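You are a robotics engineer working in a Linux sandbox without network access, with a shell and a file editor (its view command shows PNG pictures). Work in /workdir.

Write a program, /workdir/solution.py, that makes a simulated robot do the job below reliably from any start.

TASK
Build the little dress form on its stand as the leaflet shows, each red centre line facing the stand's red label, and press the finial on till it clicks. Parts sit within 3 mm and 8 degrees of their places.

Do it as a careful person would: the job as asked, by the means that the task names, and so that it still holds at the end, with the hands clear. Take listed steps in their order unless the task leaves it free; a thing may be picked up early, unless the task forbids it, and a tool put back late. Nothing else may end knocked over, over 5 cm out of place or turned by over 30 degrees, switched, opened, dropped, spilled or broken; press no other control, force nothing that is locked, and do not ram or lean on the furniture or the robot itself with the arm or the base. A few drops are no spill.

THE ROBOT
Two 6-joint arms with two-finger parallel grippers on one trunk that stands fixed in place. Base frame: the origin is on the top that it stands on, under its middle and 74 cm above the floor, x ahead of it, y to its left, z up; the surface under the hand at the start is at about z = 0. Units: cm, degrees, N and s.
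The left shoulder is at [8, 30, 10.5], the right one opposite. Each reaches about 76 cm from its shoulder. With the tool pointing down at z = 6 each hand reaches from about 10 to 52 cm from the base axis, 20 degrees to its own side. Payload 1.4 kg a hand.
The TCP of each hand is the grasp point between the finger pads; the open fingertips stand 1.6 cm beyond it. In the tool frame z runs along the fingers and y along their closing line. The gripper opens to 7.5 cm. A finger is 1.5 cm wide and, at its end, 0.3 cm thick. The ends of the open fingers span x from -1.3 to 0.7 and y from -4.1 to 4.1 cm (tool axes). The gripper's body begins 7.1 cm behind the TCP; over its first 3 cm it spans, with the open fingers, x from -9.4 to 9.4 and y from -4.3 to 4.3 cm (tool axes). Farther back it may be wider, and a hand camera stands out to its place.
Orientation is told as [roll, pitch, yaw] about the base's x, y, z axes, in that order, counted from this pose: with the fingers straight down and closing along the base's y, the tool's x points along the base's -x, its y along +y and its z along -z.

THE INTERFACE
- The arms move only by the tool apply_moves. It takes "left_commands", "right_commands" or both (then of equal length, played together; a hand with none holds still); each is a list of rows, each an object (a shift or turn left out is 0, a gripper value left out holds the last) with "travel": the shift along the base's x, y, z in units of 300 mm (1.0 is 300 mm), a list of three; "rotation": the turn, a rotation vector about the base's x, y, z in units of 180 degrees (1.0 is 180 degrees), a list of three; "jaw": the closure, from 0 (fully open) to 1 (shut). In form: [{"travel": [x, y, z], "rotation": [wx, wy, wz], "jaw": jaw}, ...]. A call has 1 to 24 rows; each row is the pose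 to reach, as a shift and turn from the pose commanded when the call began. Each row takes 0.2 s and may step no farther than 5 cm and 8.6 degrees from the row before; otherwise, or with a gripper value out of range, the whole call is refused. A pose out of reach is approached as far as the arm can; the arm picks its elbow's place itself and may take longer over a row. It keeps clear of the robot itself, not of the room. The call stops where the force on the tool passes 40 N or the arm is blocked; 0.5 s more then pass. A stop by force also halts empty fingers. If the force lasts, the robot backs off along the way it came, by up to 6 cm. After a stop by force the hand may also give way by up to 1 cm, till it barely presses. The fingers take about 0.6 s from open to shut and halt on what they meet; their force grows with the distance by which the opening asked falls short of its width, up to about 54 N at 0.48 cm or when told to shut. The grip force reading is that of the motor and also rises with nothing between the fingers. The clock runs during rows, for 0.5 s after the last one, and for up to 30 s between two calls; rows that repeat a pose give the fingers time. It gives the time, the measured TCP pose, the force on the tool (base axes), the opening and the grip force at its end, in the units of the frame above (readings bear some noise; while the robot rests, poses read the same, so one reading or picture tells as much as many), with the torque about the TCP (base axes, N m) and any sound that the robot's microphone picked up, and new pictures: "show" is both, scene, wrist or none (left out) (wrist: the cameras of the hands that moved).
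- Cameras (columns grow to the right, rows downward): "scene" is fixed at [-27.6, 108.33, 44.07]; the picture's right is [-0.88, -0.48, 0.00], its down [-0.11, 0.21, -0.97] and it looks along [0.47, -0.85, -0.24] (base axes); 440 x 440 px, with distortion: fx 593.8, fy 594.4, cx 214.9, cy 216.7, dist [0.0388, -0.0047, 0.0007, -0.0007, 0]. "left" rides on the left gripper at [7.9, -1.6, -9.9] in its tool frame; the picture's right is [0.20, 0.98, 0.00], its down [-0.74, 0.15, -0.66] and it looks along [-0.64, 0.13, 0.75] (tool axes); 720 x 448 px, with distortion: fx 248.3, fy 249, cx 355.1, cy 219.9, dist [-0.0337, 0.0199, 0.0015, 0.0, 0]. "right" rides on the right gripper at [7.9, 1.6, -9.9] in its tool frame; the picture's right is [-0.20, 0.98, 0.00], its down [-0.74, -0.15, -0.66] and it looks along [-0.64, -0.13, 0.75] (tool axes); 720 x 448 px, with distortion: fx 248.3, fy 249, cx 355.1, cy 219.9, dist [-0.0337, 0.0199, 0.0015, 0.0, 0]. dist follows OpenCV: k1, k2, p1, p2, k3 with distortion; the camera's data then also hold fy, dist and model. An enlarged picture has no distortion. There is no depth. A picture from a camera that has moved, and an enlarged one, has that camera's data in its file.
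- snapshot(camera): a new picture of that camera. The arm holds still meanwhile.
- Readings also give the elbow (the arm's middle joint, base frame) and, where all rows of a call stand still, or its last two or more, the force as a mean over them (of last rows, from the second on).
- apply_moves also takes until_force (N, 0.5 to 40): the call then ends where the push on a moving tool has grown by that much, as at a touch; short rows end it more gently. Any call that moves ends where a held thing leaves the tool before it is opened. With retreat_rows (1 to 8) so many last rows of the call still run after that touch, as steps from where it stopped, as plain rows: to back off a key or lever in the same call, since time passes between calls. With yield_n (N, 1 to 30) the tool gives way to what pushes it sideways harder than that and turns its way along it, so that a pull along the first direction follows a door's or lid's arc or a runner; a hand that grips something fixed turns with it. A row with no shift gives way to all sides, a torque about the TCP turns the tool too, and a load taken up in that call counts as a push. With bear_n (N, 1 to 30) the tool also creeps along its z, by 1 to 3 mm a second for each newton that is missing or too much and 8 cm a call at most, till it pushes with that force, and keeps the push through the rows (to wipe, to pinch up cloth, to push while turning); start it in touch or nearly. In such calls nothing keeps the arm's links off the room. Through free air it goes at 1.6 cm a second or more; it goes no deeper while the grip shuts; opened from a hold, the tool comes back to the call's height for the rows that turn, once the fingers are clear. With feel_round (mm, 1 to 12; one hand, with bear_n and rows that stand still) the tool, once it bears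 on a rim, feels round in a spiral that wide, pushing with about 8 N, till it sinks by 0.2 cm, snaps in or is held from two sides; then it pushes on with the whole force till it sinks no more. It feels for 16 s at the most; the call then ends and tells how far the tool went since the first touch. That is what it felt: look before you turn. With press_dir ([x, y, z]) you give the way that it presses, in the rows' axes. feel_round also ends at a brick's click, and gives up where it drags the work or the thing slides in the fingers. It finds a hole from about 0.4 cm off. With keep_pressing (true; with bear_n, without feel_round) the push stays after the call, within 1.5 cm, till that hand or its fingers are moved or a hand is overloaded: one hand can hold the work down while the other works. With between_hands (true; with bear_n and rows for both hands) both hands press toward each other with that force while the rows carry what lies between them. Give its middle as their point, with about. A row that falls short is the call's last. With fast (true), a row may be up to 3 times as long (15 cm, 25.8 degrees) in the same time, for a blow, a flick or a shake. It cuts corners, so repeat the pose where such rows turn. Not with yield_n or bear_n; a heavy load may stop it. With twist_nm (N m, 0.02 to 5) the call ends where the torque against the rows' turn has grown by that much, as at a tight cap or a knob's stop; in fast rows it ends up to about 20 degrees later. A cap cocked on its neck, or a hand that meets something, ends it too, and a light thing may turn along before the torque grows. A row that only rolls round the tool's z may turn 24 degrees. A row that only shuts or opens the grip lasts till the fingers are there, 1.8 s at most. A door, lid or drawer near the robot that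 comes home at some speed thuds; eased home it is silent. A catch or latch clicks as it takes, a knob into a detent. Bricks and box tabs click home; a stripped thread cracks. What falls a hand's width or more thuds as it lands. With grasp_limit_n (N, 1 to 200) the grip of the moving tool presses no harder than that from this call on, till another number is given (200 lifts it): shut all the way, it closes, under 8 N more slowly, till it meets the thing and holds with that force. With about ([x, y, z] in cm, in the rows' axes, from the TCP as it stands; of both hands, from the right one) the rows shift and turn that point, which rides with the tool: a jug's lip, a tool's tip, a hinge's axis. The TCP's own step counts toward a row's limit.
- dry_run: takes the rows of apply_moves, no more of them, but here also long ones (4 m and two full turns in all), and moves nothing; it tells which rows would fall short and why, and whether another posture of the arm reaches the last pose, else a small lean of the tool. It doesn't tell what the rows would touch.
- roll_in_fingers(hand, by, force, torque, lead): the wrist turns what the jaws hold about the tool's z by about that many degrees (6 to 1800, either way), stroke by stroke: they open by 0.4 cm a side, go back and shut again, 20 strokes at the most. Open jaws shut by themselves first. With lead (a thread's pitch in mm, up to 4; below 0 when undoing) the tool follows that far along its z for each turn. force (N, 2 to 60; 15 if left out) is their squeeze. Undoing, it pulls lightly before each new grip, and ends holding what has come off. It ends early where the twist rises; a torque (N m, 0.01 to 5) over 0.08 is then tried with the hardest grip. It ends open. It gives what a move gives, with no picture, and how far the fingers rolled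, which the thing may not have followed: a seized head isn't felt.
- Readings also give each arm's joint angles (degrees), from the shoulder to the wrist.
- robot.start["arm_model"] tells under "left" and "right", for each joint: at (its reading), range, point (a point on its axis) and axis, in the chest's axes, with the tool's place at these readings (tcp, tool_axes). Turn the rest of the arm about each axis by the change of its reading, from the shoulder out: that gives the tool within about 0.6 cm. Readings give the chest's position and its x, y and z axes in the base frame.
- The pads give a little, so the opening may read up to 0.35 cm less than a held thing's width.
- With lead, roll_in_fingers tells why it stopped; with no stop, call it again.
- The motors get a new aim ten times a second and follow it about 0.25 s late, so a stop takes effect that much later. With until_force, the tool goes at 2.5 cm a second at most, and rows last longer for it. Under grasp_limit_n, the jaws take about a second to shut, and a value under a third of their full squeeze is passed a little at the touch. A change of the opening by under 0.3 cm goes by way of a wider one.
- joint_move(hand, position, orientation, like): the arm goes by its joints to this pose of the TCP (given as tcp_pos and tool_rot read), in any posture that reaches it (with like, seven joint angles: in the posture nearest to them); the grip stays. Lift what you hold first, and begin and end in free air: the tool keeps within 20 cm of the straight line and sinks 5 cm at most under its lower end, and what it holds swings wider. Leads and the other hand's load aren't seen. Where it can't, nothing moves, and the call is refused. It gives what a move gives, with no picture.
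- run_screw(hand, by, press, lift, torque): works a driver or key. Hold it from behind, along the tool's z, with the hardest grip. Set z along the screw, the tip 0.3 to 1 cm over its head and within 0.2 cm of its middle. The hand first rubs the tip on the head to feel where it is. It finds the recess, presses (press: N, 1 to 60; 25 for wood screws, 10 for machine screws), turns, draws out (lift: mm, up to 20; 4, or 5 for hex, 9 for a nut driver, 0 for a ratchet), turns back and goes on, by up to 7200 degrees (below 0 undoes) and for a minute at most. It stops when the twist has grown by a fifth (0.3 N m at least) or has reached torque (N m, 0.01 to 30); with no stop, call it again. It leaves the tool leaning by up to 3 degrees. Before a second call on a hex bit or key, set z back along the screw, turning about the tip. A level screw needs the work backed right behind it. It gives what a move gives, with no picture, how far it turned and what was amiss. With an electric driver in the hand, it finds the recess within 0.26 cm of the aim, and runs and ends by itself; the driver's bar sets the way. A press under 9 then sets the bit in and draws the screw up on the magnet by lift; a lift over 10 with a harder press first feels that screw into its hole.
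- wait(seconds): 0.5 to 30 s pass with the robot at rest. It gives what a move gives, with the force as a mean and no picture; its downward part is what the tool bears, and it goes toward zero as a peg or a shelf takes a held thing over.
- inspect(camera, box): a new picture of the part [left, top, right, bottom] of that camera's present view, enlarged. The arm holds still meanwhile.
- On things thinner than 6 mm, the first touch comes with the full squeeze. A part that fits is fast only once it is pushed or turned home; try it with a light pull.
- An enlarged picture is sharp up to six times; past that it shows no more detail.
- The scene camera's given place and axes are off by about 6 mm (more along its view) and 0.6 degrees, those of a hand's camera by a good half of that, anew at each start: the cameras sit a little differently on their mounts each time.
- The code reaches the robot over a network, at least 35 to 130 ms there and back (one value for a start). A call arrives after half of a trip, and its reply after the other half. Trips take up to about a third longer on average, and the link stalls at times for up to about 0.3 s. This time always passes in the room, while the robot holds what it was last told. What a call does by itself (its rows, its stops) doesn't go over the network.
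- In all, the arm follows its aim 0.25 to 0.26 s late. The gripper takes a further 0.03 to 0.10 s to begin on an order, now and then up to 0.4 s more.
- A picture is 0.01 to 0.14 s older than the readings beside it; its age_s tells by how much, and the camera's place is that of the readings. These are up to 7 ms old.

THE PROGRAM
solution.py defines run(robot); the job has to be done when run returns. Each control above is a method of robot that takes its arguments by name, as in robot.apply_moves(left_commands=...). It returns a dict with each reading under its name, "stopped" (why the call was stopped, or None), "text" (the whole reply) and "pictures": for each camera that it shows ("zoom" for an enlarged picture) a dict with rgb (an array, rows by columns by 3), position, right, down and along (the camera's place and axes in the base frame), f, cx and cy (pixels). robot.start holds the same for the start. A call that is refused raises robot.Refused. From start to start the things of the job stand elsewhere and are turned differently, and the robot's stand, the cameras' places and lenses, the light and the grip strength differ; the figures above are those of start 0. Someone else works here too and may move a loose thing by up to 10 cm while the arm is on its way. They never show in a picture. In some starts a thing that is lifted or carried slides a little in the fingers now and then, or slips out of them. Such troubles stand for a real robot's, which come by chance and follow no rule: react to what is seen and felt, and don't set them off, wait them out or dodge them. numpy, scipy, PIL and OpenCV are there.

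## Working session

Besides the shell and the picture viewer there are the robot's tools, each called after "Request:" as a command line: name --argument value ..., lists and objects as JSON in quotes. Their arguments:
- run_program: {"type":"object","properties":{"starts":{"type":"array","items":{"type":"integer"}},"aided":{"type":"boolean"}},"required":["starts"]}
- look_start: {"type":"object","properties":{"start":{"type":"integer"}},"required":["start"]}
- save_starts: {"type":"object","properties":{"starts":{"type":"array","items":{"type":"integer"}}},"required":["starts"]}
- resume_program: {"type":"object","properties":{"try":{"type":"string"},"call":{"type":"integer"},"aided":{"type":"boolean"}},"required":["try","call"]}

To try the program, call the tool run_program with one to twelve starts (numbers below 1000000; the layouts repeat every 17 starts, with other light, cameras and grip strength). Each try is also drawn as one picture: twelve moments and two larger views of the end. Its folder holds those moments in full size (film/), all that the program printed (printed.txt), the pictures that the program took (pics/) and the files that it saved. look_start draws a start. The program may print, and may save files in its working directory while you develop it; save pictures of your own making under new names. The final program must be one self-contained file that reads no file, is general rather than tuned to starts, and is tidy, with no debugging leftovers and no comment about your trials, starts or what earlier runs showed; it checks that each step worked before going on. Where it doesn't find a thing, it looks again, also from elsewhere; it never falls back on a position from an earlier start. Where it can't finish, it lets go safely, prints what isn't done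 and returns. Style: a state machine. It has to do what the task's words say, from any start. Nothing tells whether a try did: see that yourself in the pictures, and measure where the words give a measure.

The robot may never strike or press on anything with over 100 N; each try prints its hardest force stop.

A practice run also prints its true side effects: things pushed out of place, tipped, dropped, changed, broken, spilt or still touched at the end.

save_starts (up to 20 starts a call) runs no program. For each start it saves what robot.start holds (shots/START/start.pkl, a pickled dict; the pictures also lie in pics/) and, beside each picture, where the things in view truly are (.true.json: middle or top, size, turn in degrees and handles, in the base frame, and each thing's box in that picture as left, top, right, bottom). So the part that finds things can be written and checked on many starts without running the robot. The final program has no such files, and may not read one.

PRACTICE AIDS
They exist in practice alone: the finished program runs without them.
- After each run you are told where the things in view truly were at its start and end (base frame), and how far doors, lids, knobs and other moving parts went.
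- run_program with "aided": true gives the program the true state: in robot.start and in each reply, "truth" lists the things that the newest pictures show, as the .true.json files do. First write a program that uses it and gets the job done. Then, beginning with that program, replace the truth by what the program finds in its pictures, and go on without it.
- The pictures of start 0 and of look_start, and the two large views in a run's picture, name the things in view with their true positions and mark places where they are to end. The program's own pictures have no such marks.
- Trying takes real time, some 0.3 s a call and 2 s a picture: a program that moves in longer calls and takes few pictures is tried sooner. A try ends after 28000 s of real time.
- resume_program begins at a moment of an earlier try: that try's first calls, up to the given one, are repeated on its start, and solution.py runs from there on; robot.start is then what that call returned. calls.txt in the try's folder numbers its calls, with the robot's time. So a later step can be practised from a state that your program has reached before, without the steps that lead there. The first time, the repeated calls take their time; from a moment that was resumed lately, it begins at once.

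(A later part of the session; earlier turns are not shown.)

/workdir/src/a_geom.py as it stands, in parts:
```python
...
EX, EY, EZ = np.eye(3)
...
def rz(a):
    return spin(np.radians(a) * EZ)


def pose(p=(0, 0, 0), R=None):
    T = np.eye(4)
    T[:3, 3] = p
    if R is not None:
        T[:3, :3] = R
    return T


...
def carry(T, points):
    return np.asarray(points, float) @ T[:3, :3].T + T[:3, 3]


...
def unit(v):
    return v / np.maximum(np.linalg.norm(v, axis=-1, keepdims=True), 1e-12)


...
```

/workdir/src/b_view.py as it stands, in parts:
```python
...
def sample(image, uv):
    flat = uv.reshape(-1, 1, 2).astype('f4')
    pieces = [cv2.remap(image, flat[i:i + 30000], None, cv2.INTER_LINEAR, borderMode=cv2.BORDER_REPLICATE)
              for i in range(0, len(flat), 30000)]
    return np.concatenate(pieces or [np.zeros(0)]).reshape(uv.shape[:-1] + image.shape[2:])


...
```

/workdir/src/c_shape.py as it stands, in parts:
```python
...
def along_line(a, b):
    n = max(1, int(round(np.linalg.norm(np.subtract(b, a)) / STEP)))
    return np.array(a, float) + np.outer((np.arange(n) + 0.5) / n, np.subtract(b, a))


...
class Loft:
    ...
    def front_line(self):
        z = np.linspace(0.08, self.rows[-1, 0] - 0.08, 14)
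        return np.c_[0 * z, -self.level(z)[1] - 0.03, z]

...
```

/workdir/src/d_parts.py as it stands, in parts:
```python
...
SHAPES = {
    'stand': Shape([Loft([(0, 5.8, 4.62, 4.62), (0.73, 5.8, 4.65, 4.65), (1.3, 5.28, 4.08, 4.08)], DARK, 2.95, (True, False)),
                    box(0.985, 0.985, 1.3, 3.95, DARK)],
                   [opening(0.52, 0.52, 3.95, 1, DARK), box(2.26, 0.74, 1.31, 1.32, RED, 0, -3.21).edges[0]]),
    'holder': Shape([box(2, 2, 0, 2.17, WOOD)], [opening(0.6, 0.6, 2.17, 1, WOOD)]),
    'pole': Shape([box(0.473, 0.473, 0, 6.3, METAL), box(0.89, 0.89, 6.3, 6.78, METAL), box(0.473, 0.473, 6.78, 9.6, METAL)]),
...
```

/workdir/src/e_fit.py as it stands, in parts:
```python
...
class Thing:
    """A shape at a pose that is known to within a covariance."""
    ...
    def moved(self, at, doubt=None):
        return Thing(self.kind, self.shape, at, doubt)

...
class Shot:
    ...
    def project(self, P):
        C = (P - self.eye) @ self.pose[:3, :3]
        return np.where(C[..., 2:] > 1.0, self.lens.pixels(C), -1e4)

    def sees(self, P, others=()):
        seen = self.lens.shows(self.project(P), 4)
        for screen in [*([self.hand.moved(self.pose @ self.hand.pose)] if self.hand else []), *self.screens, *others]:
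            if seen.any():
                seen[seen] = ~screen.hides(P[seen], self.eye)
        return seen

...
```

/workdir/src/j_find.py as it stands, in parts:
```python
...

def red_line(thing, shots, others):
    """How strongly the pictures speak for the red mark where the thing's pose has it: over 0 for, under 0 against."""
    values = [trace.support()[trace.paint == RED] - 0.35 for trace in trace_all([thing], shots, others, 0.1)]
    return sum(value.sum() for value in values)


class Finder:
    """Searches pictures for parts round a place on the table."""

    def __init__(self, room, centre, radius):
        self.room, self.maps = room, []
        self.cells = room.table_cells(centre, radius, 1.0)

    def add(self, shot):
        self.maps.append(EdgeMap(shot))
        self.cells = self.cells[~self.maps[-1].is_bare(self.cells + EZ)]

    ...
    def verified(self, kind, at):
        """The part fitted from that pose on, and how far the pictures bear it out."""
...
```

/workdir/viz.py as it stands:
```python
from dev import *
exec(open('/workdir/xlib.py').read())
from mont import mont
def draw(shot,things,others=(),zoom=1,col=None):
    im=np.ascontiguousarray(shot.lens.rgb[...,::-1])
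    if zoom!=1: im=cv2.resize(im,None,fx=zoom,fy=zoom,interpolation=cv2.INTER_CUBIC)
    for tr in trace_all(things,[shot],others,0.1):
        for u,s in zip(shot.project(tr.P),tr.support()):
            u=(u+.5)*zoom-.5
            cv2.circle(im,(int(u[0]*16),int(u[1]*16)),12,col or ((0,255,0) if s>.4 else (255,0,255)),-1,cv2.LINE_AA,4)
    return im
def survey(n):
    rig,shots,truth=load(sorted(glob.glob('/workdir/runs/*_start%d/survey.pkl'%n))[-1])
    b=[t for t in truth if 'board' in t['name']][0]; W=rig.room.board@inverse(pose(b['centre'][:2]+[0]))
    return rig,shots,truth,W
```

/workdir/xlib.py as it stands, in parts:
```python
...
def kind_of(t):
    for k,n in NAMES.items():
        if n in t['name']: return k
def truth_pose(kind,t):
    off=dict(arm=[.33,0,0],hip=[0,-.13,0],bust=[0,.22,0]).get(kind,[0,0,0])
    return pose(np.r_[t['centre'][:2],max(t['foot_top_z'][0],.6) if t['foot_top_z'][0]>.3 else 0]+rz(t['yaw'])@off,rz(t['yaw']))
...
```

```bash
cd /workdir && ls v pics runs/016_start18 runs/016_start18/pics runs/015_start3 | head -150; cat lay.py; python3 lay.py | head -60; cat dev.py mont.py mk.sh
```

```text
pics:

runs/015_start3:
calls.pkl
calls.txt
film
film.png
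log.pkl
pics
printed.txt
solution.py
state_fin_650.pkl
state_s5_336.pkl
state_s6_402.pkl
state_s7_471.pkl
state_s8_541.pkl
state_s9_613.pkl

runs/016_start18:
calls.txt
film
film.png
pics
printed.txt
solution.py
survey.pkl

runs/016_start18/pics:
000_left.json
000_left.png
000_right.json
000_right.png
000_scene.json
000_scene.png
003_left.json
003_left.png
007_right.json
007_right.png
012_left.json
012_left.png
016_left.json
016_left.png
020_left.json
020_left.png
024_left.json
024_left.png
029_left.json
029_left.png
033_left.json
033_left.png
040_right.json
040_right.png
044_right.json
044_right.png
047_right.json
047_right.png
051_right.json
051_right.png
055_right.json
055_right.png
059_right.json
059_right.png

v:
a.png
r_000_left.png
r_000_right.png
r_000_scene.png
r_003_left.png
r_004_zoom.png
r_005_zoom.png
r_006_zoom.png
r_007_zoom.png
r_009_left.png
sc1.png
sc2.png
import json,glob,pickle
import numpy as np, cv2
ims=[]
for s in range(17):
    T={}
    for c in ['scene','left','right']:
        for t in json.load(open(f'shots/{s}/pics/000_{c}.true.json'))['things']:
            T[(t['name'],tuple(t['centre']))]=t
    st=pickle.load(open(f'shots/{s}/start.pkl','rb'))
    print('---',s, st['pictures']['scene']['position'], st['left_tcp_pos'], st['right_tcp_pos'])
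    im=np.full((560,400,3),255,np.uint8)
    def P(x,y): return (int((x+5)*5),int(280-y*4.5*1))
    for k,t in sorted(T.items()):
        print('  ',t['name'].ljust(20),t['centre'],t['size'],t['yaw'],t['tilt'],t['foot_top_z'], {a:b for a,b in t.items() if a not in('name','centre','size','yaw','tilt','foot_top_z','box')} or '')
--- 0 [-27.6  108.33  44.07] [39.8, 29.63, 12.43] [39.61, -29.64, 12.46]
   blue project board   [35.6, -2.0, 1.4] [68.0, 38.0, 2.8] -90.0 0 [0.0, 2.8] 
   bust section         [34.6, 23.6, 4.8] [10.2, 5.8, 8.4] -16.0 0 [0.6, 9.0] 
   dress form leaflet   [65.4, -2.0, 13.3] [42.0, 19.3, 26.5] -90.0 0 [0.0, 26.5] 
   form arm             [33.8, 37.1, 3.6] [3.0, 2.7, 7.2] 0.0 0 [0.0, 7.2] 
   form arm             [52.2, -21.3, 4.2] [3.0, 2.7, 7.2] -79.0 0 [0.6, 7.8] 
   hip section          [46.6, -8.8, 4.0] [9.0, 5.7, 6.8] -180.0 0 [0.6, 7.4] 
   neck plate           [19.7, -15.8, 1.0] [3.0, 3.0, 0.8] 92.0 0 [0.6, 1.4] 
   neck section         [37.6, -31.8, 2.5] [3.3, 2.8, 3.9] -88.0 0 [0.6, 4.5] 
   skirt cage           [30.0, 9.1, 2.1] [8.8, 5.6, 3.1] -16.0 0 [0.5, 3.6] 
   small form stand     [31.6, -2.0, 2.6] [11.6, 9.3, 4.0] -90.0 0 [0.6, 4.6] 
   square form pole     [45.6, 11.0, 5.4] [1.8, 1.8, 9.6] -90.0 0 [0.6, 10.2] 
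   waist section        [8.8, -10.3, 2.2] [7.3, 4.8, 4.4] -83.0 0 [0.0, 4.4] 
   wooden finial        [49.0, -34.2, 2.1] [2.3, 2.3, 3.0] -135.0 0 [0.6, 3.6] 
--- 1 [-45.53 106.4   45.49] [39.93, 29.6, 11.41] [39.61, -29.7, 12.13]
   blue project board   [35.6, 18.0, 1.4] [68.0, 38.0, 2.8] -90.0 0 [0.0, 2.8] 
   bust section         [45.3, 19.0, 4.8] [10.2, 5.8, 8.4] -166.0 0 [0.6, 9.0] 
   dress form leaflet   [65.6, 16.4, 13.3] [42.0, 19.3, 26.5] -90.0 0 [0.0, 26.5] 
   form arm             [19.3, 50.0, 4.2] [3.0, 2.7, 7.2] 136.0 0 [0.6, 7.8] 
   form arm             [24.2, -20.8, 3.6] [3.0, 2.7, 7.2] 100.0 0 [0.0, 7.2] 
   hip section          [42.3, -16.5, 4.0] [9.0, 5.7, 6.8] -103.0 8 [-0.1, 8.0] 
   neck plate           [17.2, -5.4, 1.0] [3.0, 3.0, 0.8] 39.0 0 [0.6, 1.4] 
   neck section         [32.2, 31.7, 2.5] [3.3, 2.8, 3.9] 29.0 0 [0.6, 4.5] 
   skirt cage           [19.0, 35.7, 2.1] [8.8, 5.6, 3.1] -25.0 0 [0.5, 3.6] 
   small form stand     [31.6, 18.0, 2.6] [11.6, 9.3, 4.0] -90.0 0 [0.6, 4.6] 
   square form pole     [45.6, 31.0, 5.4] [1.8, 1.8, 9.6] -90.0 0 [0.6, 10.2] 
   waist section        [38.1, 43.4, 2.8] [7.3, 4.8, 4.4] -58.0 0 [0.6, 5.0] 
   wooden finial        [28.7, -12.4, 2.1] [2.3, 2.3, 3.0] -167.0 0 [0.6, 3.6] 
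--- 2 [  7.61 -80.1   34.01] [25.0, 48.74, 11.15] [39.85, -29.62, 11.82]
   blue project board   [35.6, 8.0, 1.4] [68.0, 38.0, 2.8] -90.0 0 [0.0, 2.8] 
   bust section         [19.9, 35.7, 4.8] [10.2, 5.8, 8.4] 70.0 0 [0.6, 9.0] 
   form arm             [47.2, 2.0, 4.2] [3.0, 2.7, 7.2] -167.0 0 [0.6, 7.8] 
   form arm             [52.0, 30.0, 4.2] [3.0, 2.7, 7.2] -52.0 0 [0.6, 7.8] 
   hip section          [47.1, -24.3, 4.0] [9.0, 5.7, 6.8] 159.0 0 [0.6, 7.4] 
   neck plate           [32.3, -24.0, 1.0] [3.0, 3.0, 0.8] -48.0 0 [0.6, 1.4] 
   neck section         [24.1, -18.8, 2.5] [3.3, 2.8, 3.9] -120.0 0 [0.6, 4.5] 
   skirt cage           [48.2, 13.8, 2.1] [8.8, 5.6, 3.1] -98.0 0 [0.5, 3.6] 
   small form stand     [31.6, 8.0, 2.6] [11.6, 9.3, 4.0] -90.0 0 [0.6, 4.6] 
   square form pole     [45.6, 21.0, 5.4] [1.8, 1.8, 9.6] -90.0 0 [0.6, 10.2] 
   waist section        [44.9, 39.6, 2.8] [7.3, 4.8, 4.4] -89.0 0 [0.6, 5.0] 
   wooden finial        [40.7, 9.8, 2.1] [2.3, 2.3, 3.0] -11.0 0 [0.6, 3.6] 
--- 3 [ -62.87 -118.3    76.06] [39.87, 29.62, 11.11] [39.86, -29.62, 11.91]
   blue project board   [35.6, 8.0, 1.4] [68.0, 38.0, 2.8] -90.0 0 [0.0, 2.8] 
   bust section         [40.6, 35.7, 4.8] [10.2, 5.8, 8.4] -89.0 0 [0.6, 9.0] 
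   dress form leaflet   [65.4, 8.0, 13.3] [42.0, 19.3, 26.5] -90.0 0 [0.0, 26.5] 
   form arm             [27.0, -29.8, 3.6] [3.0, 2.7, 7.2] 24.0 0 [0.0, 7.2] 
   form arm             [35.4, 17.4, 4.2] [3.0, 2.7, 7.2] -65.0 0 [0.6, 7.8] 
   hip section          [49.1, -18.9, 4.0] [9.0, 5.7, 6.8] 121.0 0 [0.6, 7.4] 
   neck plate           [41.1, -2.2, 1.0] [3.0, 3.0, 0.8] -103.0 0 [0.6, 1.4] 
   neck section         [48.8, 11.7, 2.5] [3.3, 2.8, 3.9] 19.0 0 [0.6, 4.5] 
   skirt cage           [18.7, 39.1, 2.1] [8.8, 5.6, 3.1] 54.0 0 [0.5, 3.6] 
   small form stand     [31.6, 8.0, 2.6] [11.6, 9.3, 4.0] -90.0 0 [0.6, 4.6] 
   square form pole     [45.6, 21.0, 5.4] [1.8, 1.8, 9.6] -90.0 0 [0.6, 10.2] 
   waist section        [32.0, 26.5, 2.8] [7.3, 4.8, 4.4] -129.0 0 [0.6, 5.0] 
   wooden finial        [39.0, -8.3, 2.1] [2.3, 2.3, 3.0] 45.0 0 [0.6, 3.6] 
--- 4 [ -0.32  28.5  133.13] [39.88, 29.62, 10.88] [39.92, -29.6, 11.66]
   blue project board   [35.6, 8.0, 1.4] [68.0, 38.0, 2.8] -90.0 0 [0.0, 2.8] 
   bust section         [49.7, 34.2, 4.8] [10.2, 5.8, 8.4] 84.0 0 [0.6, 9.0] 
   dress form leaflet   [65.4, 8.0, 13.3] [42.0, 19.3, 26.5] -90.0 0 [0.0, 26.5] 
   form arm             [30.6, 46.2, 3.6] [3.0, 2.7, 7.2] -136.0 0 [0.0, 7.2] 
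import glob,pickle,time,sys,os
for _f in sorted(glob.glob('/workdir/src/[a-y]_*.py')): exec(compile(open(_f).read(),_f,'exec'))
np.set_printoptions(precision=2,suppress=True,linewidth=200)
def read_pose(rd,h): return pose(rd[h+'_tcp_pos'],Rotation.from_euler('xyz',rd[h+'_tool_rot'],degrees=True).as_matrix()@FINGERS_DOWN)
import cv2,sys,numpy as np,glob
def mont(files,out,cols=3,w=640,flip=True):
    ims=[]
    for f in files:
        m=cv2.imread(f) if isinstance(f,str) else f
        if flip: m=m[::-1,::-1]
        h=int(w*0.625)
        s=min(w/m.shape[1],h/m.shape[0])
        m=cv2.resize(m,None,fx=s,fy=s,interpolation=cv2.INTER_AREA if s<1 else cv2.INTER_CUBIC)
        c=np.zeros((h,w,3),np.uint8); c[:m.shape[0],:m.shape[1]]=m[:h,:w]
        if isinstance(f,str): cv2.putText(c,f.split('/')[-1][:-4],(5,15),0,0.5,(0,255,255),1)
        ims.append(c)
    while len(ims)%cols: ims.append(np.zeros_like(ims[0]))
    cv2.imwrite(out,np.vstack([np.hstack(ims[i:i+cols]) for i in range(0,len(ims),cols)]))
if __name__=='__main__':
    mont(sys.argv[4:],sys.argv[1],int(sys.argv[2]),int(sys.argv[3]))
#!/bin/bash
cat src/[a-y]_*.py xlib.py $1 > solution.pyTraceback (most recent call last):
  File "/workdir/lay.py", line 10, in <module>
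    print('---',s, st['pictures']['scene']['position'], st['left_tcp_pos'], st['right_tcp_pos'])
    ~~~~~^^^^^^^^^^^^^^^^^^^^^^^^^^^^^^^^^^^^^^^^^^^^^^^^^^^^^^^^^^^^^^^^^^^^^^^^^^^^^^^^^^^^^^^
BrokenPipeError: [Errno 32] Broken pipe
```

```bash
cd /workdir && cat runs/015_start3/printed.txt | cut -c1-260 | head -90; cat runs/016_start18/printed.txt | cut -c1-220
```

```text
== state s5 call 336 clock None real 196 cpu 1
arm right grip [-1.94  0.    4.8 ] yaw 0.0 lean 180.0 final False [ 21.6 -12.    0.6] yaw -60.0 lean 0.0 0.5 s
 pre arm [ 27.31 -29.59  -0.01] yaw 24.2 lean 0.0 (np.float64(0.6808779492072233), 243) [([27.0, -29.8, 3.6], 24.0, 0, [0.0, 7.2]), ([22.1, 27.7, 4.2], 60.0, 0, [0.6, 7.8])]
 at [ 0.02 -0.05 -0.01] [1.0, 0.5, 0.4]
 gap 2.45 2.676965740483946 49.7 [0.3, -0.2, 1.9]
 lifted gap 2.45 [0.3, 0.4, -1.1]
arm right grip [ 1.04 -0.    4.81] yaw 180.0 lean 140.0 final True [31.54  1.64 17.67] yaw -90.8 lean 0.2 0.4 s
 pre arm [ 21.53 -11.95   0.59] yaw -59.7 lean 0.0 (np.float64(0.9419363040278304), 168) [([21.4, -11.7, 4.2], -60.0, 0, [0.6, 7.8]), ([22.1, 27.7, 4.2], 60.0, 0, [0.6, 7.8])]
 at [ 0.04 -0.07 -0.02] [-0.1, 0.6, -2.1]
 gap 2.53 2.676965740483946 49.6 [-0.7, -0.5, 0.2]
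 lifted gap 2.53 [-1.2, 0.2, -1.1]
 view [22.84 12.98 32.36] yaw -45.0 lean 115.0 [-18.87  17.32   5.58] own [ -1.94 -15.36   4.2 ] 0.5 s
  look hover miss [ 0.06 -0.13  3.18] ang [-0.24  0.93  0.34] | load [-0.92  0.05  0.35] [-0.07  0.08 -0.01] base [ 0.03 -0.09 -0.22] [ 0.01  0.01 -0.  ] sup 0.78/270 0.78/909 F [ 0.1  0.1 -0.7]
   level [0.08 0.02 2.94]
   lower [-0.04  0.13  2.01] [0.7 0.5 0.8]
   settle [-0.02  0.03  1.42] [-0.8 -0.7 -2. ]
  look near miss [-0.13  0.11  1.39] ang [-0.   -0.2   0.35] | load [-0.18  0.15 -0.22] [-0. -0.  0.] base [-0.14  0.14 -0.08] [ 0.02 -0.01  0.  ] sup 0.76/245 0.79/896 F [ 0.2 -0.1 -0.8]
   settle [-0.05  0.05  1.39]
   peck None [ 0.02 -0.06  1.05] F [0.2 0.1 0.1]
   peck None [ 0.   -0.02  0.91] F [0.4 0.5 0.3]
  look in miss [-0.06  0.02  0.91] ang [ 0.01 -0.21  0.06] | load [-0.02 -0.02 -0.01] [-0.01 -0.    0.01] base [ 0.02  0.09 -0.01] [ 0.03 -0.02  0.  ] sup 0.72/240 0.79/883 F [ 0.8 -0.1  0.6]
  down to 0.39 None [ 0.01 -0.09  0.29] F [0.9 0.1 1.3]
  down to 0.05 None [0.07 0.04 0.07] F [ 1.5 -0.2  0.3]
  down to -0.15 None [0.08 0.1  0.03] F [1.2 0.6 3.1]
  look seated miss [0.04 0.02 0.07] ang [ 0.44 -0.71 -0.69] | load [ 0.14 -0.09  0.32] [ 0.01  0.   -0.  ] base [0.16 0.3  0.37] [0.04 0.03 0.  ] sup 0.70/199 0.77/917 F [0.4 0.6 1.8]
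  eased [ 0.04 -0.02  0.06] [-1.  -0.2  0.1]
 after [0.05 0.06 2.88] [31.63  1.63 17.63] yaw -93.1 lean 1.9 (np.float64(0.7711376133161202), 302) [([31.6, 1.8, 21.3], -93.0, 2, [17.6, 24.9]), ([22.1, 27.7, 4.2], 60.0, 0, [0.6, 7.8])] [([31.6, 8.0, 2.6], -90.0, 0, [0.6, 4.6])] [([31.6, 7.9, 6.8], 180.0, 1
== state s6 call 402 clock 534.1 real 295 cpu 4
arm left grip [ 1.94 -0.    4.8 ] yaw 0.0 lean 180.0 final False [36.6 38.   0.6] yaw 180.0 lean 0.0 0.5 s
 pre arm [22.25 27.94  0.61] yaw 60.9 lean 0.0 (np.float64(0.96966099329009), 167) [([31.6, 1.8, 21.3], -93.0, 2, [17.6, 24.9]), ([22.1, 27.7, 4.2], 60.0, 0, [0.6, 7.8])]
 at [-0.05  0.01 -0.05] [-0.1, 0.1, 0.0]
 gap 2.43 2.676965740483946 49.7 [0.2, 0.5, -0.3]
 lifted gap 2.43 [0.2, 0.1, -0.7]
arm left grip [1.01 0.23 4.81] yaw -167.0 lean 140.0 final True [31.75 14.27 17.76] yaw 89.5 lean 0.7 0.4 s
 pre arm [36.56 37.98  0.62] yaw -179.5 lean 0.0 (np.float64(0.8112465842260527), 167) [([31.6, 1.8, 21.3], -92.0, 3, [17.6, 24.9]), ([36.9, 37.9, 4.2], 179.0, 0, [0.6, 7.8])]
 at [-0.02  0.03 -0.1 ] [-0.3, 0.6, -0.2]
 gap 2.47 2.619233664956332 49.7 [0.6, -0.4, -0.6]
 lifted gap 2.47 [-0.4, 0.7, -1.3]
 view [25.71  0.73 32.27] yaw 60.0 lean 115.0 [-13.72 -21.67   5.45] own [-4.72 14.82  4.49] 0.4 s
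  look hover miss [0.16 0.18 3.3 ] ang [-0.49  1.33 -2.04] | load [2.43 0.44 0.98] [-0.06 -0.07 -0.06] base [ 0.16 -0.04  0.14] [-0.03 -0.02  0.  ] sup 0.85/252 0.80/835 F [0.  0.2 0.3]
   level [-0.09  0.14  3.32]
   lower [-0.01 -0.13  2.06] [0.7 0.6 1.3]
   settle [ 0.01 -0.12  1.48] [1.5 0.6 1.5]
   settle [-0.09  0.03  1.52] [-0.9 -0.5 -1.2]
   settle [-0.04  0.04  1.56] [-1.9  0.5 -1.7]
  look near miss [-0.09 -0.03  1.51] ang [-0.62 -0.59 -1.08] | load [ 0.27 -1.09  0.81] [-0.03  0.01  0.04] base [ 0.02 -0.1   0.16] [-0.01  0.06  0.01] sup 0.81/231 0.82/787 F [-1.2  0.3 -0.6]
   settle [-0.03  0.03  1.39]
   peck None [0.13 0.08 0.75] F [-2.6  0.2 -2. ]
  look in miss [ 0.01 -0.04  0.76] ang [ 0.34 -0.18  0.41] | load [-0.04  0.07 -0.13] [ 0.01 -0.   -0.01] base [-0.15  0.18 -0.22] [0.05 0.02 0.  ] sup 0.82/201 0.81/782 F [-0.2  0.2 -0.3]
  down to 0.39 None [-0.1  -0.05  0.45] F [ 0.6 -0.6 -0.3]
  down to 0.05 None [ 0.06 -0.08  0.05] F [ 1.9 -0.7  2.7]
  down to -0.15 None [0.04 0.04 0.05] F [1.9 0.2 2.8]
  look seated miss [ 0.06 -0.01  0.03] ang [-0.07 -0.39  0.99] | load [-0.72  0.11 -0.78] [-0.02  0.01  0.03] base [-0.04 -0.02 -0.08] [ 0.01 -0.01  0.  ] sup 0.82/155 0.82/783 F [0.7 0.3 1.9]
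  eased [-0.   -0.02  0.  ] [-1.4  1.1 -2.5]
 after [0.11 0.06 4.61] [31.77 14.07 17.66] yaw 91.2 lean 4.2 (np.float64(0.7614163211542283), 260) [([31.6, 2.2, 21.3], -91.0, 5, [17.6, 25.0]), ([31.7, 13.9, 21.3], 89.0, 5, [17.6, 25.0])] [([31.6, 8.0, 2.6], -90.0, 0, [0.6, 4.6])] [([31.6, 8.0, 6.8], 180.0,
== state s7 call 471 clock 626.1 real 399 cpu 7
neck left grip [-0.15 -0.26  2.57] yaw 60.0 lean 170.0 final False [31.6 33.   0.6] yaw -40.0 lean 0.0 0.9 s
 pre neck [48.79 11.75  0.6 ] yaw 18.3 lean 0.0 (np.float64(0.9205380486018039), 218) [([48.8, 11.7, 2.5], 19.0, 0, [0.6, 4.5])]
 at [ 0.01 -0.01 -0.01] [-1.2, 0.6, 0.4]
 gap 2.7 2.7021554758949153 50.6 [-1.4, 1.3, -0.7]
 lifted gap 2.7 [0.0, -0.2, -1.9]
neck left grip [-0.4  -0.4   2.51] yaw 45.0 lean 140.0 final True [31.66  8.11 25.59] yaw -90.6 lean 0.1 0.8 s
 pre neck [31.67 33.04  0.61] yaw -39.7 lean 0.0 (np.float64(0.9306237619643423), 211) [([31.7, 33.0, 2.5], -39.0, 0, [0.6, 4.5])]
 at [ 0.01 -0.03 -0.13] [0.4, 0.1, -0.3]
 gap 2.65 2.6339914478930453 50.4 [-0.6, -0.2, 0.0]
 lifted gap 2.65 [-0.3, -1.1, -0.4]
 view [24.67 -2.25 31.53] yaw 60.0 lean 130.0 [-14.9  -20.63   4.8 ] own [-10.64   8.32   6.64] 0.7 s
  look hover miss [ 0.2  -0.04  3.2 ] ang [-0.12  0.04  0.57] | load [-0.6   0.27 -0.56] [-0.05  0.04 -0.03] base [0.07 0.04 0.04] [ 0.   -0.06 -0.02] sup 0.86/259 0.81/1046 F [0.8 1.1 1. ]
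   level [0.1  0.03 3.16]
   lower [-0.02  0.12  1.9 ] [ 1.5 -1.8  1.7]
   settle [-0.07 -0.01  1.5 ] [ 0.7 -1.3  1.1]
   settle [ 0.08 -0.01  1.5 ] [-0.3  0.1 -1.4]
   settle [-0.09 -0.03  1.51] [-1.6  2.2 -3.4]
  look near miss [-0.1  -0.01  1.54] ang [ 0.14 -0.19 -0.16] | load [-0.16  0.01  0.06] [0.   0.01 0.  ] base [ 0.01 -0.02  0.04] [ 0.01 -0.01 -0.01] sup 0.87/268 0.80/1149 F [0.3 0.1 0.1]
   settle [-0.02  0.01  1.55]
   peck None [-0.04 -0.08  0.99] F [0.1 0.2 0.3]
   peck None [0.01 0.02 0.63] F [ 0.8 -0.1  0.7]
  look in miss [-0.   -0.02  0.58] ang [0.06 0.27 0.07] | load [-0.02 -0.07 -0.01] [0.   0.   0.01] base [ 0.01 -0.05 -0.03] [ 0.01 -0.   -0.  ] sup 0.87/269 0.81/1069 F [-0.8 -0.6  1. ]
  down to 0.39 None [ 0.04 -0.    0.43] F [ 0.4 -1.6  3. ]
  down to 0.05 None [-0.03 -0.07  0.  ] F [ 1.1 -1.3  1.8]
  down to -0.15 None [ 0.02  0.01 -0.01] F [-1.   0.4 -1.2]
  look seated miss [ 0.01 -0.01  0.  ] ang [-0.05 -0.15 -0.05] | load [-0.08  0.06 -0.06] [-0.    0.   -0.01] base [-0.05 -0.04  0.03] [ 0.01  0.01 -0.  ] sup 0.70/267 0.79/973 F [ 0.1  0.3 -1.2]
  eased [0.05 0.05 0.01] [-0.5 -0.2 -0.3]
 after [ 0.03 -0.    0.58] [31.67  8.09 25.55] yaw -91.0 lean 0.3 (np.float64(0.6988981682016904), 417) [([31.7, 8.0, 27.5], -91.0, 0, [25.6, 29.4])] [([31.6, 8.0, 2.6], -90.0, 0, [0.6, 4.6])] []
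== state s8 call 541 clock 712.2 real 491 cpu 13
plate right grip [ 0.16 -0.16  1.78] yaw 135.0 lean 170.0 final False [ 21.6 -22.    0.6] yaw 0.0 lean 0.0 0.8 s
 pre plate [41.14 -2.16  0.6 ] yaw -103.0 lean 0.0 (np.float64(0.8863689780410723), 144) [([41.1, -2.2, 1.0], -103.0, 0, [0.6, 1.4])]
 at [0.07 0.07 0.1 ] [-2.9, -3.3, 1.0]
 gap 2.86 3.004500293739161 50.0 [-1.7, -1.6, 1.2]
 lifted gap 2.86 [-0.6, 0.6, -0.5]
left fingers True [-0.08  0.01  0.75]
right fingers True [0.04 0.   0.13]
board [37. 19.  0.] yaw -4.0 lean 0.0 0.907930766
right True 1.402858524
left True 1.880993912
right True 1.941950958
left True 2.023348169
board [35.14 18.95  0.  ] yaw 1.7 lean 0.0
left [ 9.73 12.39 16.49] yaw -31.7 lean 160.3 True 2.3
left [17.88 43.92 16.9 ] yaw 81.4 lean 160.2 True 2.6
left [18.17  4.21 17.09] yaw -4.9 lean 174.6 True 2.8
left [25.7  -3.83 17.05] yaw -97.5 lean 160.6 True 3.1
left [18.27 51.91 16.85] yaw -23.7 lean 174.6 True 3.4
left [25.75 12.19 17.06] yaw -124.6 lean 175.1 True 3.6
right [10.21 -4.1  16.72] yaw 33.5 lean 160.2 True 3.9
right [33.78  4.2  17.22] yaw 59.8 lean 160.0 True 4.2
right [ 18.2  -19.82  17.07] yaw 78.0 lean 159.9 True 4.4
right [ 9.86 -4.25 16.84] yaw 22.4 lean 160.2 True 4.6
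right [42.   -3.84 17.2 ] yaw 18.8 lean 159.6 True 4.9
right [10.1   4.02 16.69] yaw 142.3 lean 160.4 True 5.1
board [34.62 18.76  0.  ] yaw 2.1 lean 0.0 [0.   0.42 1.05 3.06]
[-0.92  1.05 -0.15  2.89 -0.32  0.4   0.17  0.06 -0.21 -0.36  0.    0.02 -0.68  0.33 -1.52  0.94 -0.15 -0.01  0.4  -0.05 -0.32 -0.13] -0.0011502802
[ 1.24  0.38 -0.19 -1.87  1.44  0.8   0.22 -0.12 -0.22 -0.61  0.   -0.02 -0.15 -0.01 -0.84  1.15  0.03  0.04 -0.11 -0.07 -0.09  0.23] 0.04919541
[[35.6, 18.0, 1.4]] 13 real 99 calls 46 {'wait': np.float64(1.09), 'apply_moves': np.float64(3.15), 'snapshot': np.float64(1.56)}
```

View /workdir/start0/pics/000_scene.png

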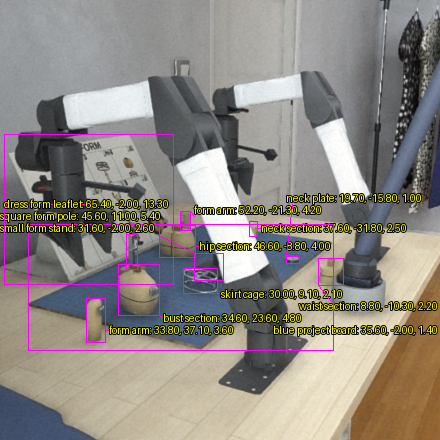

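```bash
cd /workdir && cp -r src src_bak2 && python3 - <<'EOF'
import re
p='src/j_find.py'; s=open(p).read()
old=s[s.index("def red_line("):s.index("class Finder:")]
new='''# The red marks: points along each, the way it faces, and how many degrees round the part its surroundings reach.
MARKS = {kind: (SHAPES[kind].solids[0].front_line(), -EY, sweep)
         for kind, sweep in (('hip', 20), ('waist', 24), ('bust', 22), ('neck', 36))}
MARKS['stand'] = (along_line([0, -3.8, 1.4], [0, -2.6, 1.4]), EZ, 80)


def red_evidence(thing, shots, others):
    """How strongly the pictures speak for the red mark where the thing's pose has it: over 0 for, under 0 against."""
    line, normal, sweep = MARKS[thing.kind]
    fan = carry(thing.pose, [line @ rz(angle).T for angle in np.linspace(-sweep, sweep, 25)])
    total = 0.0
    for shot in shots:
        facing = unit(shot.eye - fan[12]) @ thing.pose[:3, :3] @ normal
        seen = shot.sees(fan[12], [thing, *others]) & (facing > 0.25)
        if seen.sum() >= 4:
            tones = sample(shot.lens.tones(1.0), shot.project(fan[:, seen]))
            redness = np.median(tones[..., 0] - tones[..., 1], 1)
            contrast = redness[8:17].max() - max(np.median(redness[:7]), np.median(redness[-7:]))
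            pixels = 0.19 * facing[seen].mean() * shot.lens.f[0] / np.linalg.norm(shot.eye - thing.middle)
            if DEBUG: print('      c %.3f px %.2f seen %d facing %.2f' % (contrast, pixels, seen.sum(), facing[seen].mean()))
            total += seen.mean() * min(pixels, 2) * np.clip(contrast / (0.06 * min(pixels, 2) + 0.02) - 1, -0.5, 1)
    return total


'''
s=s.replace(old,new); open(p,'w').write(s)
EOF
cat > t23.py <<'EOF'
from viz import *
DEBUG=True
import dev; dev.DEBUG=True
for n in map(int,sys.argv[1:]):
    rig,shots,truth,W=survey(n); room=rig.room
    F=Finder(room,room.board[:3,3],5)
    for s in shots: F.add(s)
    for t in truth:
        k=kind_of(t)
        if k: room.things.append(Thing(k,SHAPES[k],W@truth_pose(k,t)))
    for i,th in enumerate(list(room.things)):
        if th.kind not in MARKS: continue
        room.things.remove(th); th,s=F.verified(th.kind,th.pose); 
        print(n,th.kind,'%.2f'%s)
        for a in (0,180): print('   ',a,'%.2f'%red_evidence(th.moved(th.pose@pose(R=rz(a))),shots,room.things))
        room.things.append(th)
EOF
python3 t23.py 18 22
```

```text
18 hip 0.61
      c 0.034 px 0.46 seen 13 facing 0.56
      c 0.113 px 0.62 seen 14 facing 0.47
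      c 0.063 px 0.70 seen 14 facing 0.84
      c 0.203 px 0.89 seen 14 facing 0.82
      c 0.213 px 0.82 seen 14 facing 0.59
      c 0.084 px 0.34 seen 9 facing 0.58
      c 0.059 px 0.48 seen 14 facing 0.45
      c 0.154 px 0.91 seen 14 facing 0.90
      c 0.183 px 0.77 seen 14 facing 0.61
      c 0.592 px 0.92 seen 9 facing 0.48
    0 4.80
    180 0.00
18 waist 0.66
      c 0.473 px 0.84 seen 14 facing 0.44
      c 0.044 px 0.39 seen 14 facing 0.68
      c 0.739 px 1.08 seen 14 facing 0.69
      c 0.192 px 0.70 seen 14 facing 0.82
      c 0.065 px 0.55 seen 14 facing 0.42
      c 0.016 px 0.43 seen 14 facing 0.73
      c 0.113 px 0.63 seen 14 facing 0.88
    0 3.13
    180 0.00
18 bust 0.56
      c 0.366 px 0.94 seen 14 facing 0.45
      c 0.186 px 0.68 seen 14 facing 0.51
    0 1.62
      c -0.010 px 0.59 seen 14 facing 0.44
      c -0.003 px 0.73 seen 14 facing 0.54
    180 -0.66
18 neck 0.71
      c 0.055 px 0.49 seen 14 facing 0.72
      c 0.066 px 0.36 seen 14 facing 0.33
      c 0.141 px 0.75 seen 14 facing 0.68
      c 0.010 px 0.47 seen 14 facing 0.67
      c -0.009 px 0.27 seen 14 facing 0.32
      c 0.391 px 0.58 seen 13 facing 0.55
    0 1.19
      c -0.009 px 0.90 seen 4 facing 0.72
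    180 -0.13
18 stand 0.59
      c 0.394 px 1.31 seen 10 facing 0.81
      c 0.562 px 0.35 seen 10 facing 0.42
      c 0.650 px 0.76 seen 10 facing 0.59
      c 0.772 px 0.91 seen 10 facing 0.69
      c 0.422 px 0.51 seen 10 facing 0.51
      c 0.626 px 2.03 seen 5 facing 1.00
      c 0.618 px 0.47 seen 10 facing 0.47
      c 0.665 px 1.02 seen 10 facing 0.68
      c 0.538 px 0.33 seen 10 facing 0.39
      c 0.589 px 0.49 seen 10 facing 0.48
      c 0.670 px 0.89 seen 10 facing 0.64
    0 8.05
      c 0.005 px 1.98 seen 10 facing 0.88
      c 0.007 px 1.20 seen 10 facing 0.74
      c 0.010 px 0.34 seen 10 facing 0.41
      c 0.005 px 0.48 seen 10 facing 0.48
      c -0.023 px 0.43 seen 10 facing 0.43
      c 0.009 px 0.99 seen 10 facing 0.66
      c -0.002 px 0.32 seen 10 facing 0.37
    180 -2.87
22 hip 0.63
      c 0.781 px 0.88 seen 9 facing 0.51
      c 0.595 px 0.96 seen 14 facing 0.72
    0 1.52
      c -0.005 px 0.29 seen 14 facing 0.40
      c -0.004 px 0.56 seen 14 facing 0.48
      c -0.002 px 0.26 seen 14 facing 0.34
    180 -0.56
22 waist 0.75
      c 0.246 px 0.99 seen 14 facing 0.62
      c 0.152 px 0.70 seen 14 facing 0.43
      c 0.219 px 0.76 seen 14 facing 0.48
    0 2.45
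      c -0.003 px 0.36 seen 14 facing 0.38
    180 -0.18
22 bust 0.54
      c 0.083 px 0.79 seen 14 facing 0.90
      c 0.079 px 0.74 seen 14 facing 0.87
      c 0.160 px 0.90 seen 11 facing 0.70
      c 0.571 px 1.13 seen 14 facing 0.74
      c 0.085 px 0.70 seen 14 facing 0.78
      c 0.072 px 0.58 seen 14 facing 0.62
      c 0.408 px 0.62 seen 6 facing 0.30
    0 2.90
    180 0.00
22 neck 0.75
      c 0.056 px 0.41 seen 14 facing 0.37
      c 0.110 px 0.89 seen 14 facing 0.77
      c 0.363 px 0.94 seen 14 facing 0.52
      c 0.066 px 0.55 seen 14 facing 0.48
      c 0.164 px 0.99 seen 14 facing 0.81
      c 0.175 px 0.90 seen 14 facing 0.72
    0 3.52
    180 0.00
22 stand 0.64
      c 0.337 px 0.42 seen 10 facing 0.47
      c 0.737 px 1.02 seen 10 facing 0.72
      c 0.447 px 0.48 seen 10 facing 0.48
      c 0.378 px 1.21 seen 10 facing 0.76
      c 0.408 px 1.22 seen 10 facing 0.75
      c 0.378 px 0.41 seen 10 facing 0.43
      c 0.630 px 0.57 seen 10 facing 0.50
    0 5.33
      c -0.001 px 0.41 seen 10 facing 0.45
      c 0.006 px 0.95 seen 10 facing 0.67
      c -0.021 px 0.44 seen 10 facing 0.44
      c 0.006 px 1.09 seen 10 facing 0.68
      c 0.004 px 1.18 seen 10 facing 0.72
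      c 0.001 px 0.39 seen 10 facing 0.41
      c 0.001 px 0.52 seen 9 facing 0.48
      c 0.010 px 0.53 seen 10 facing 0.48
    180 -2.73
```

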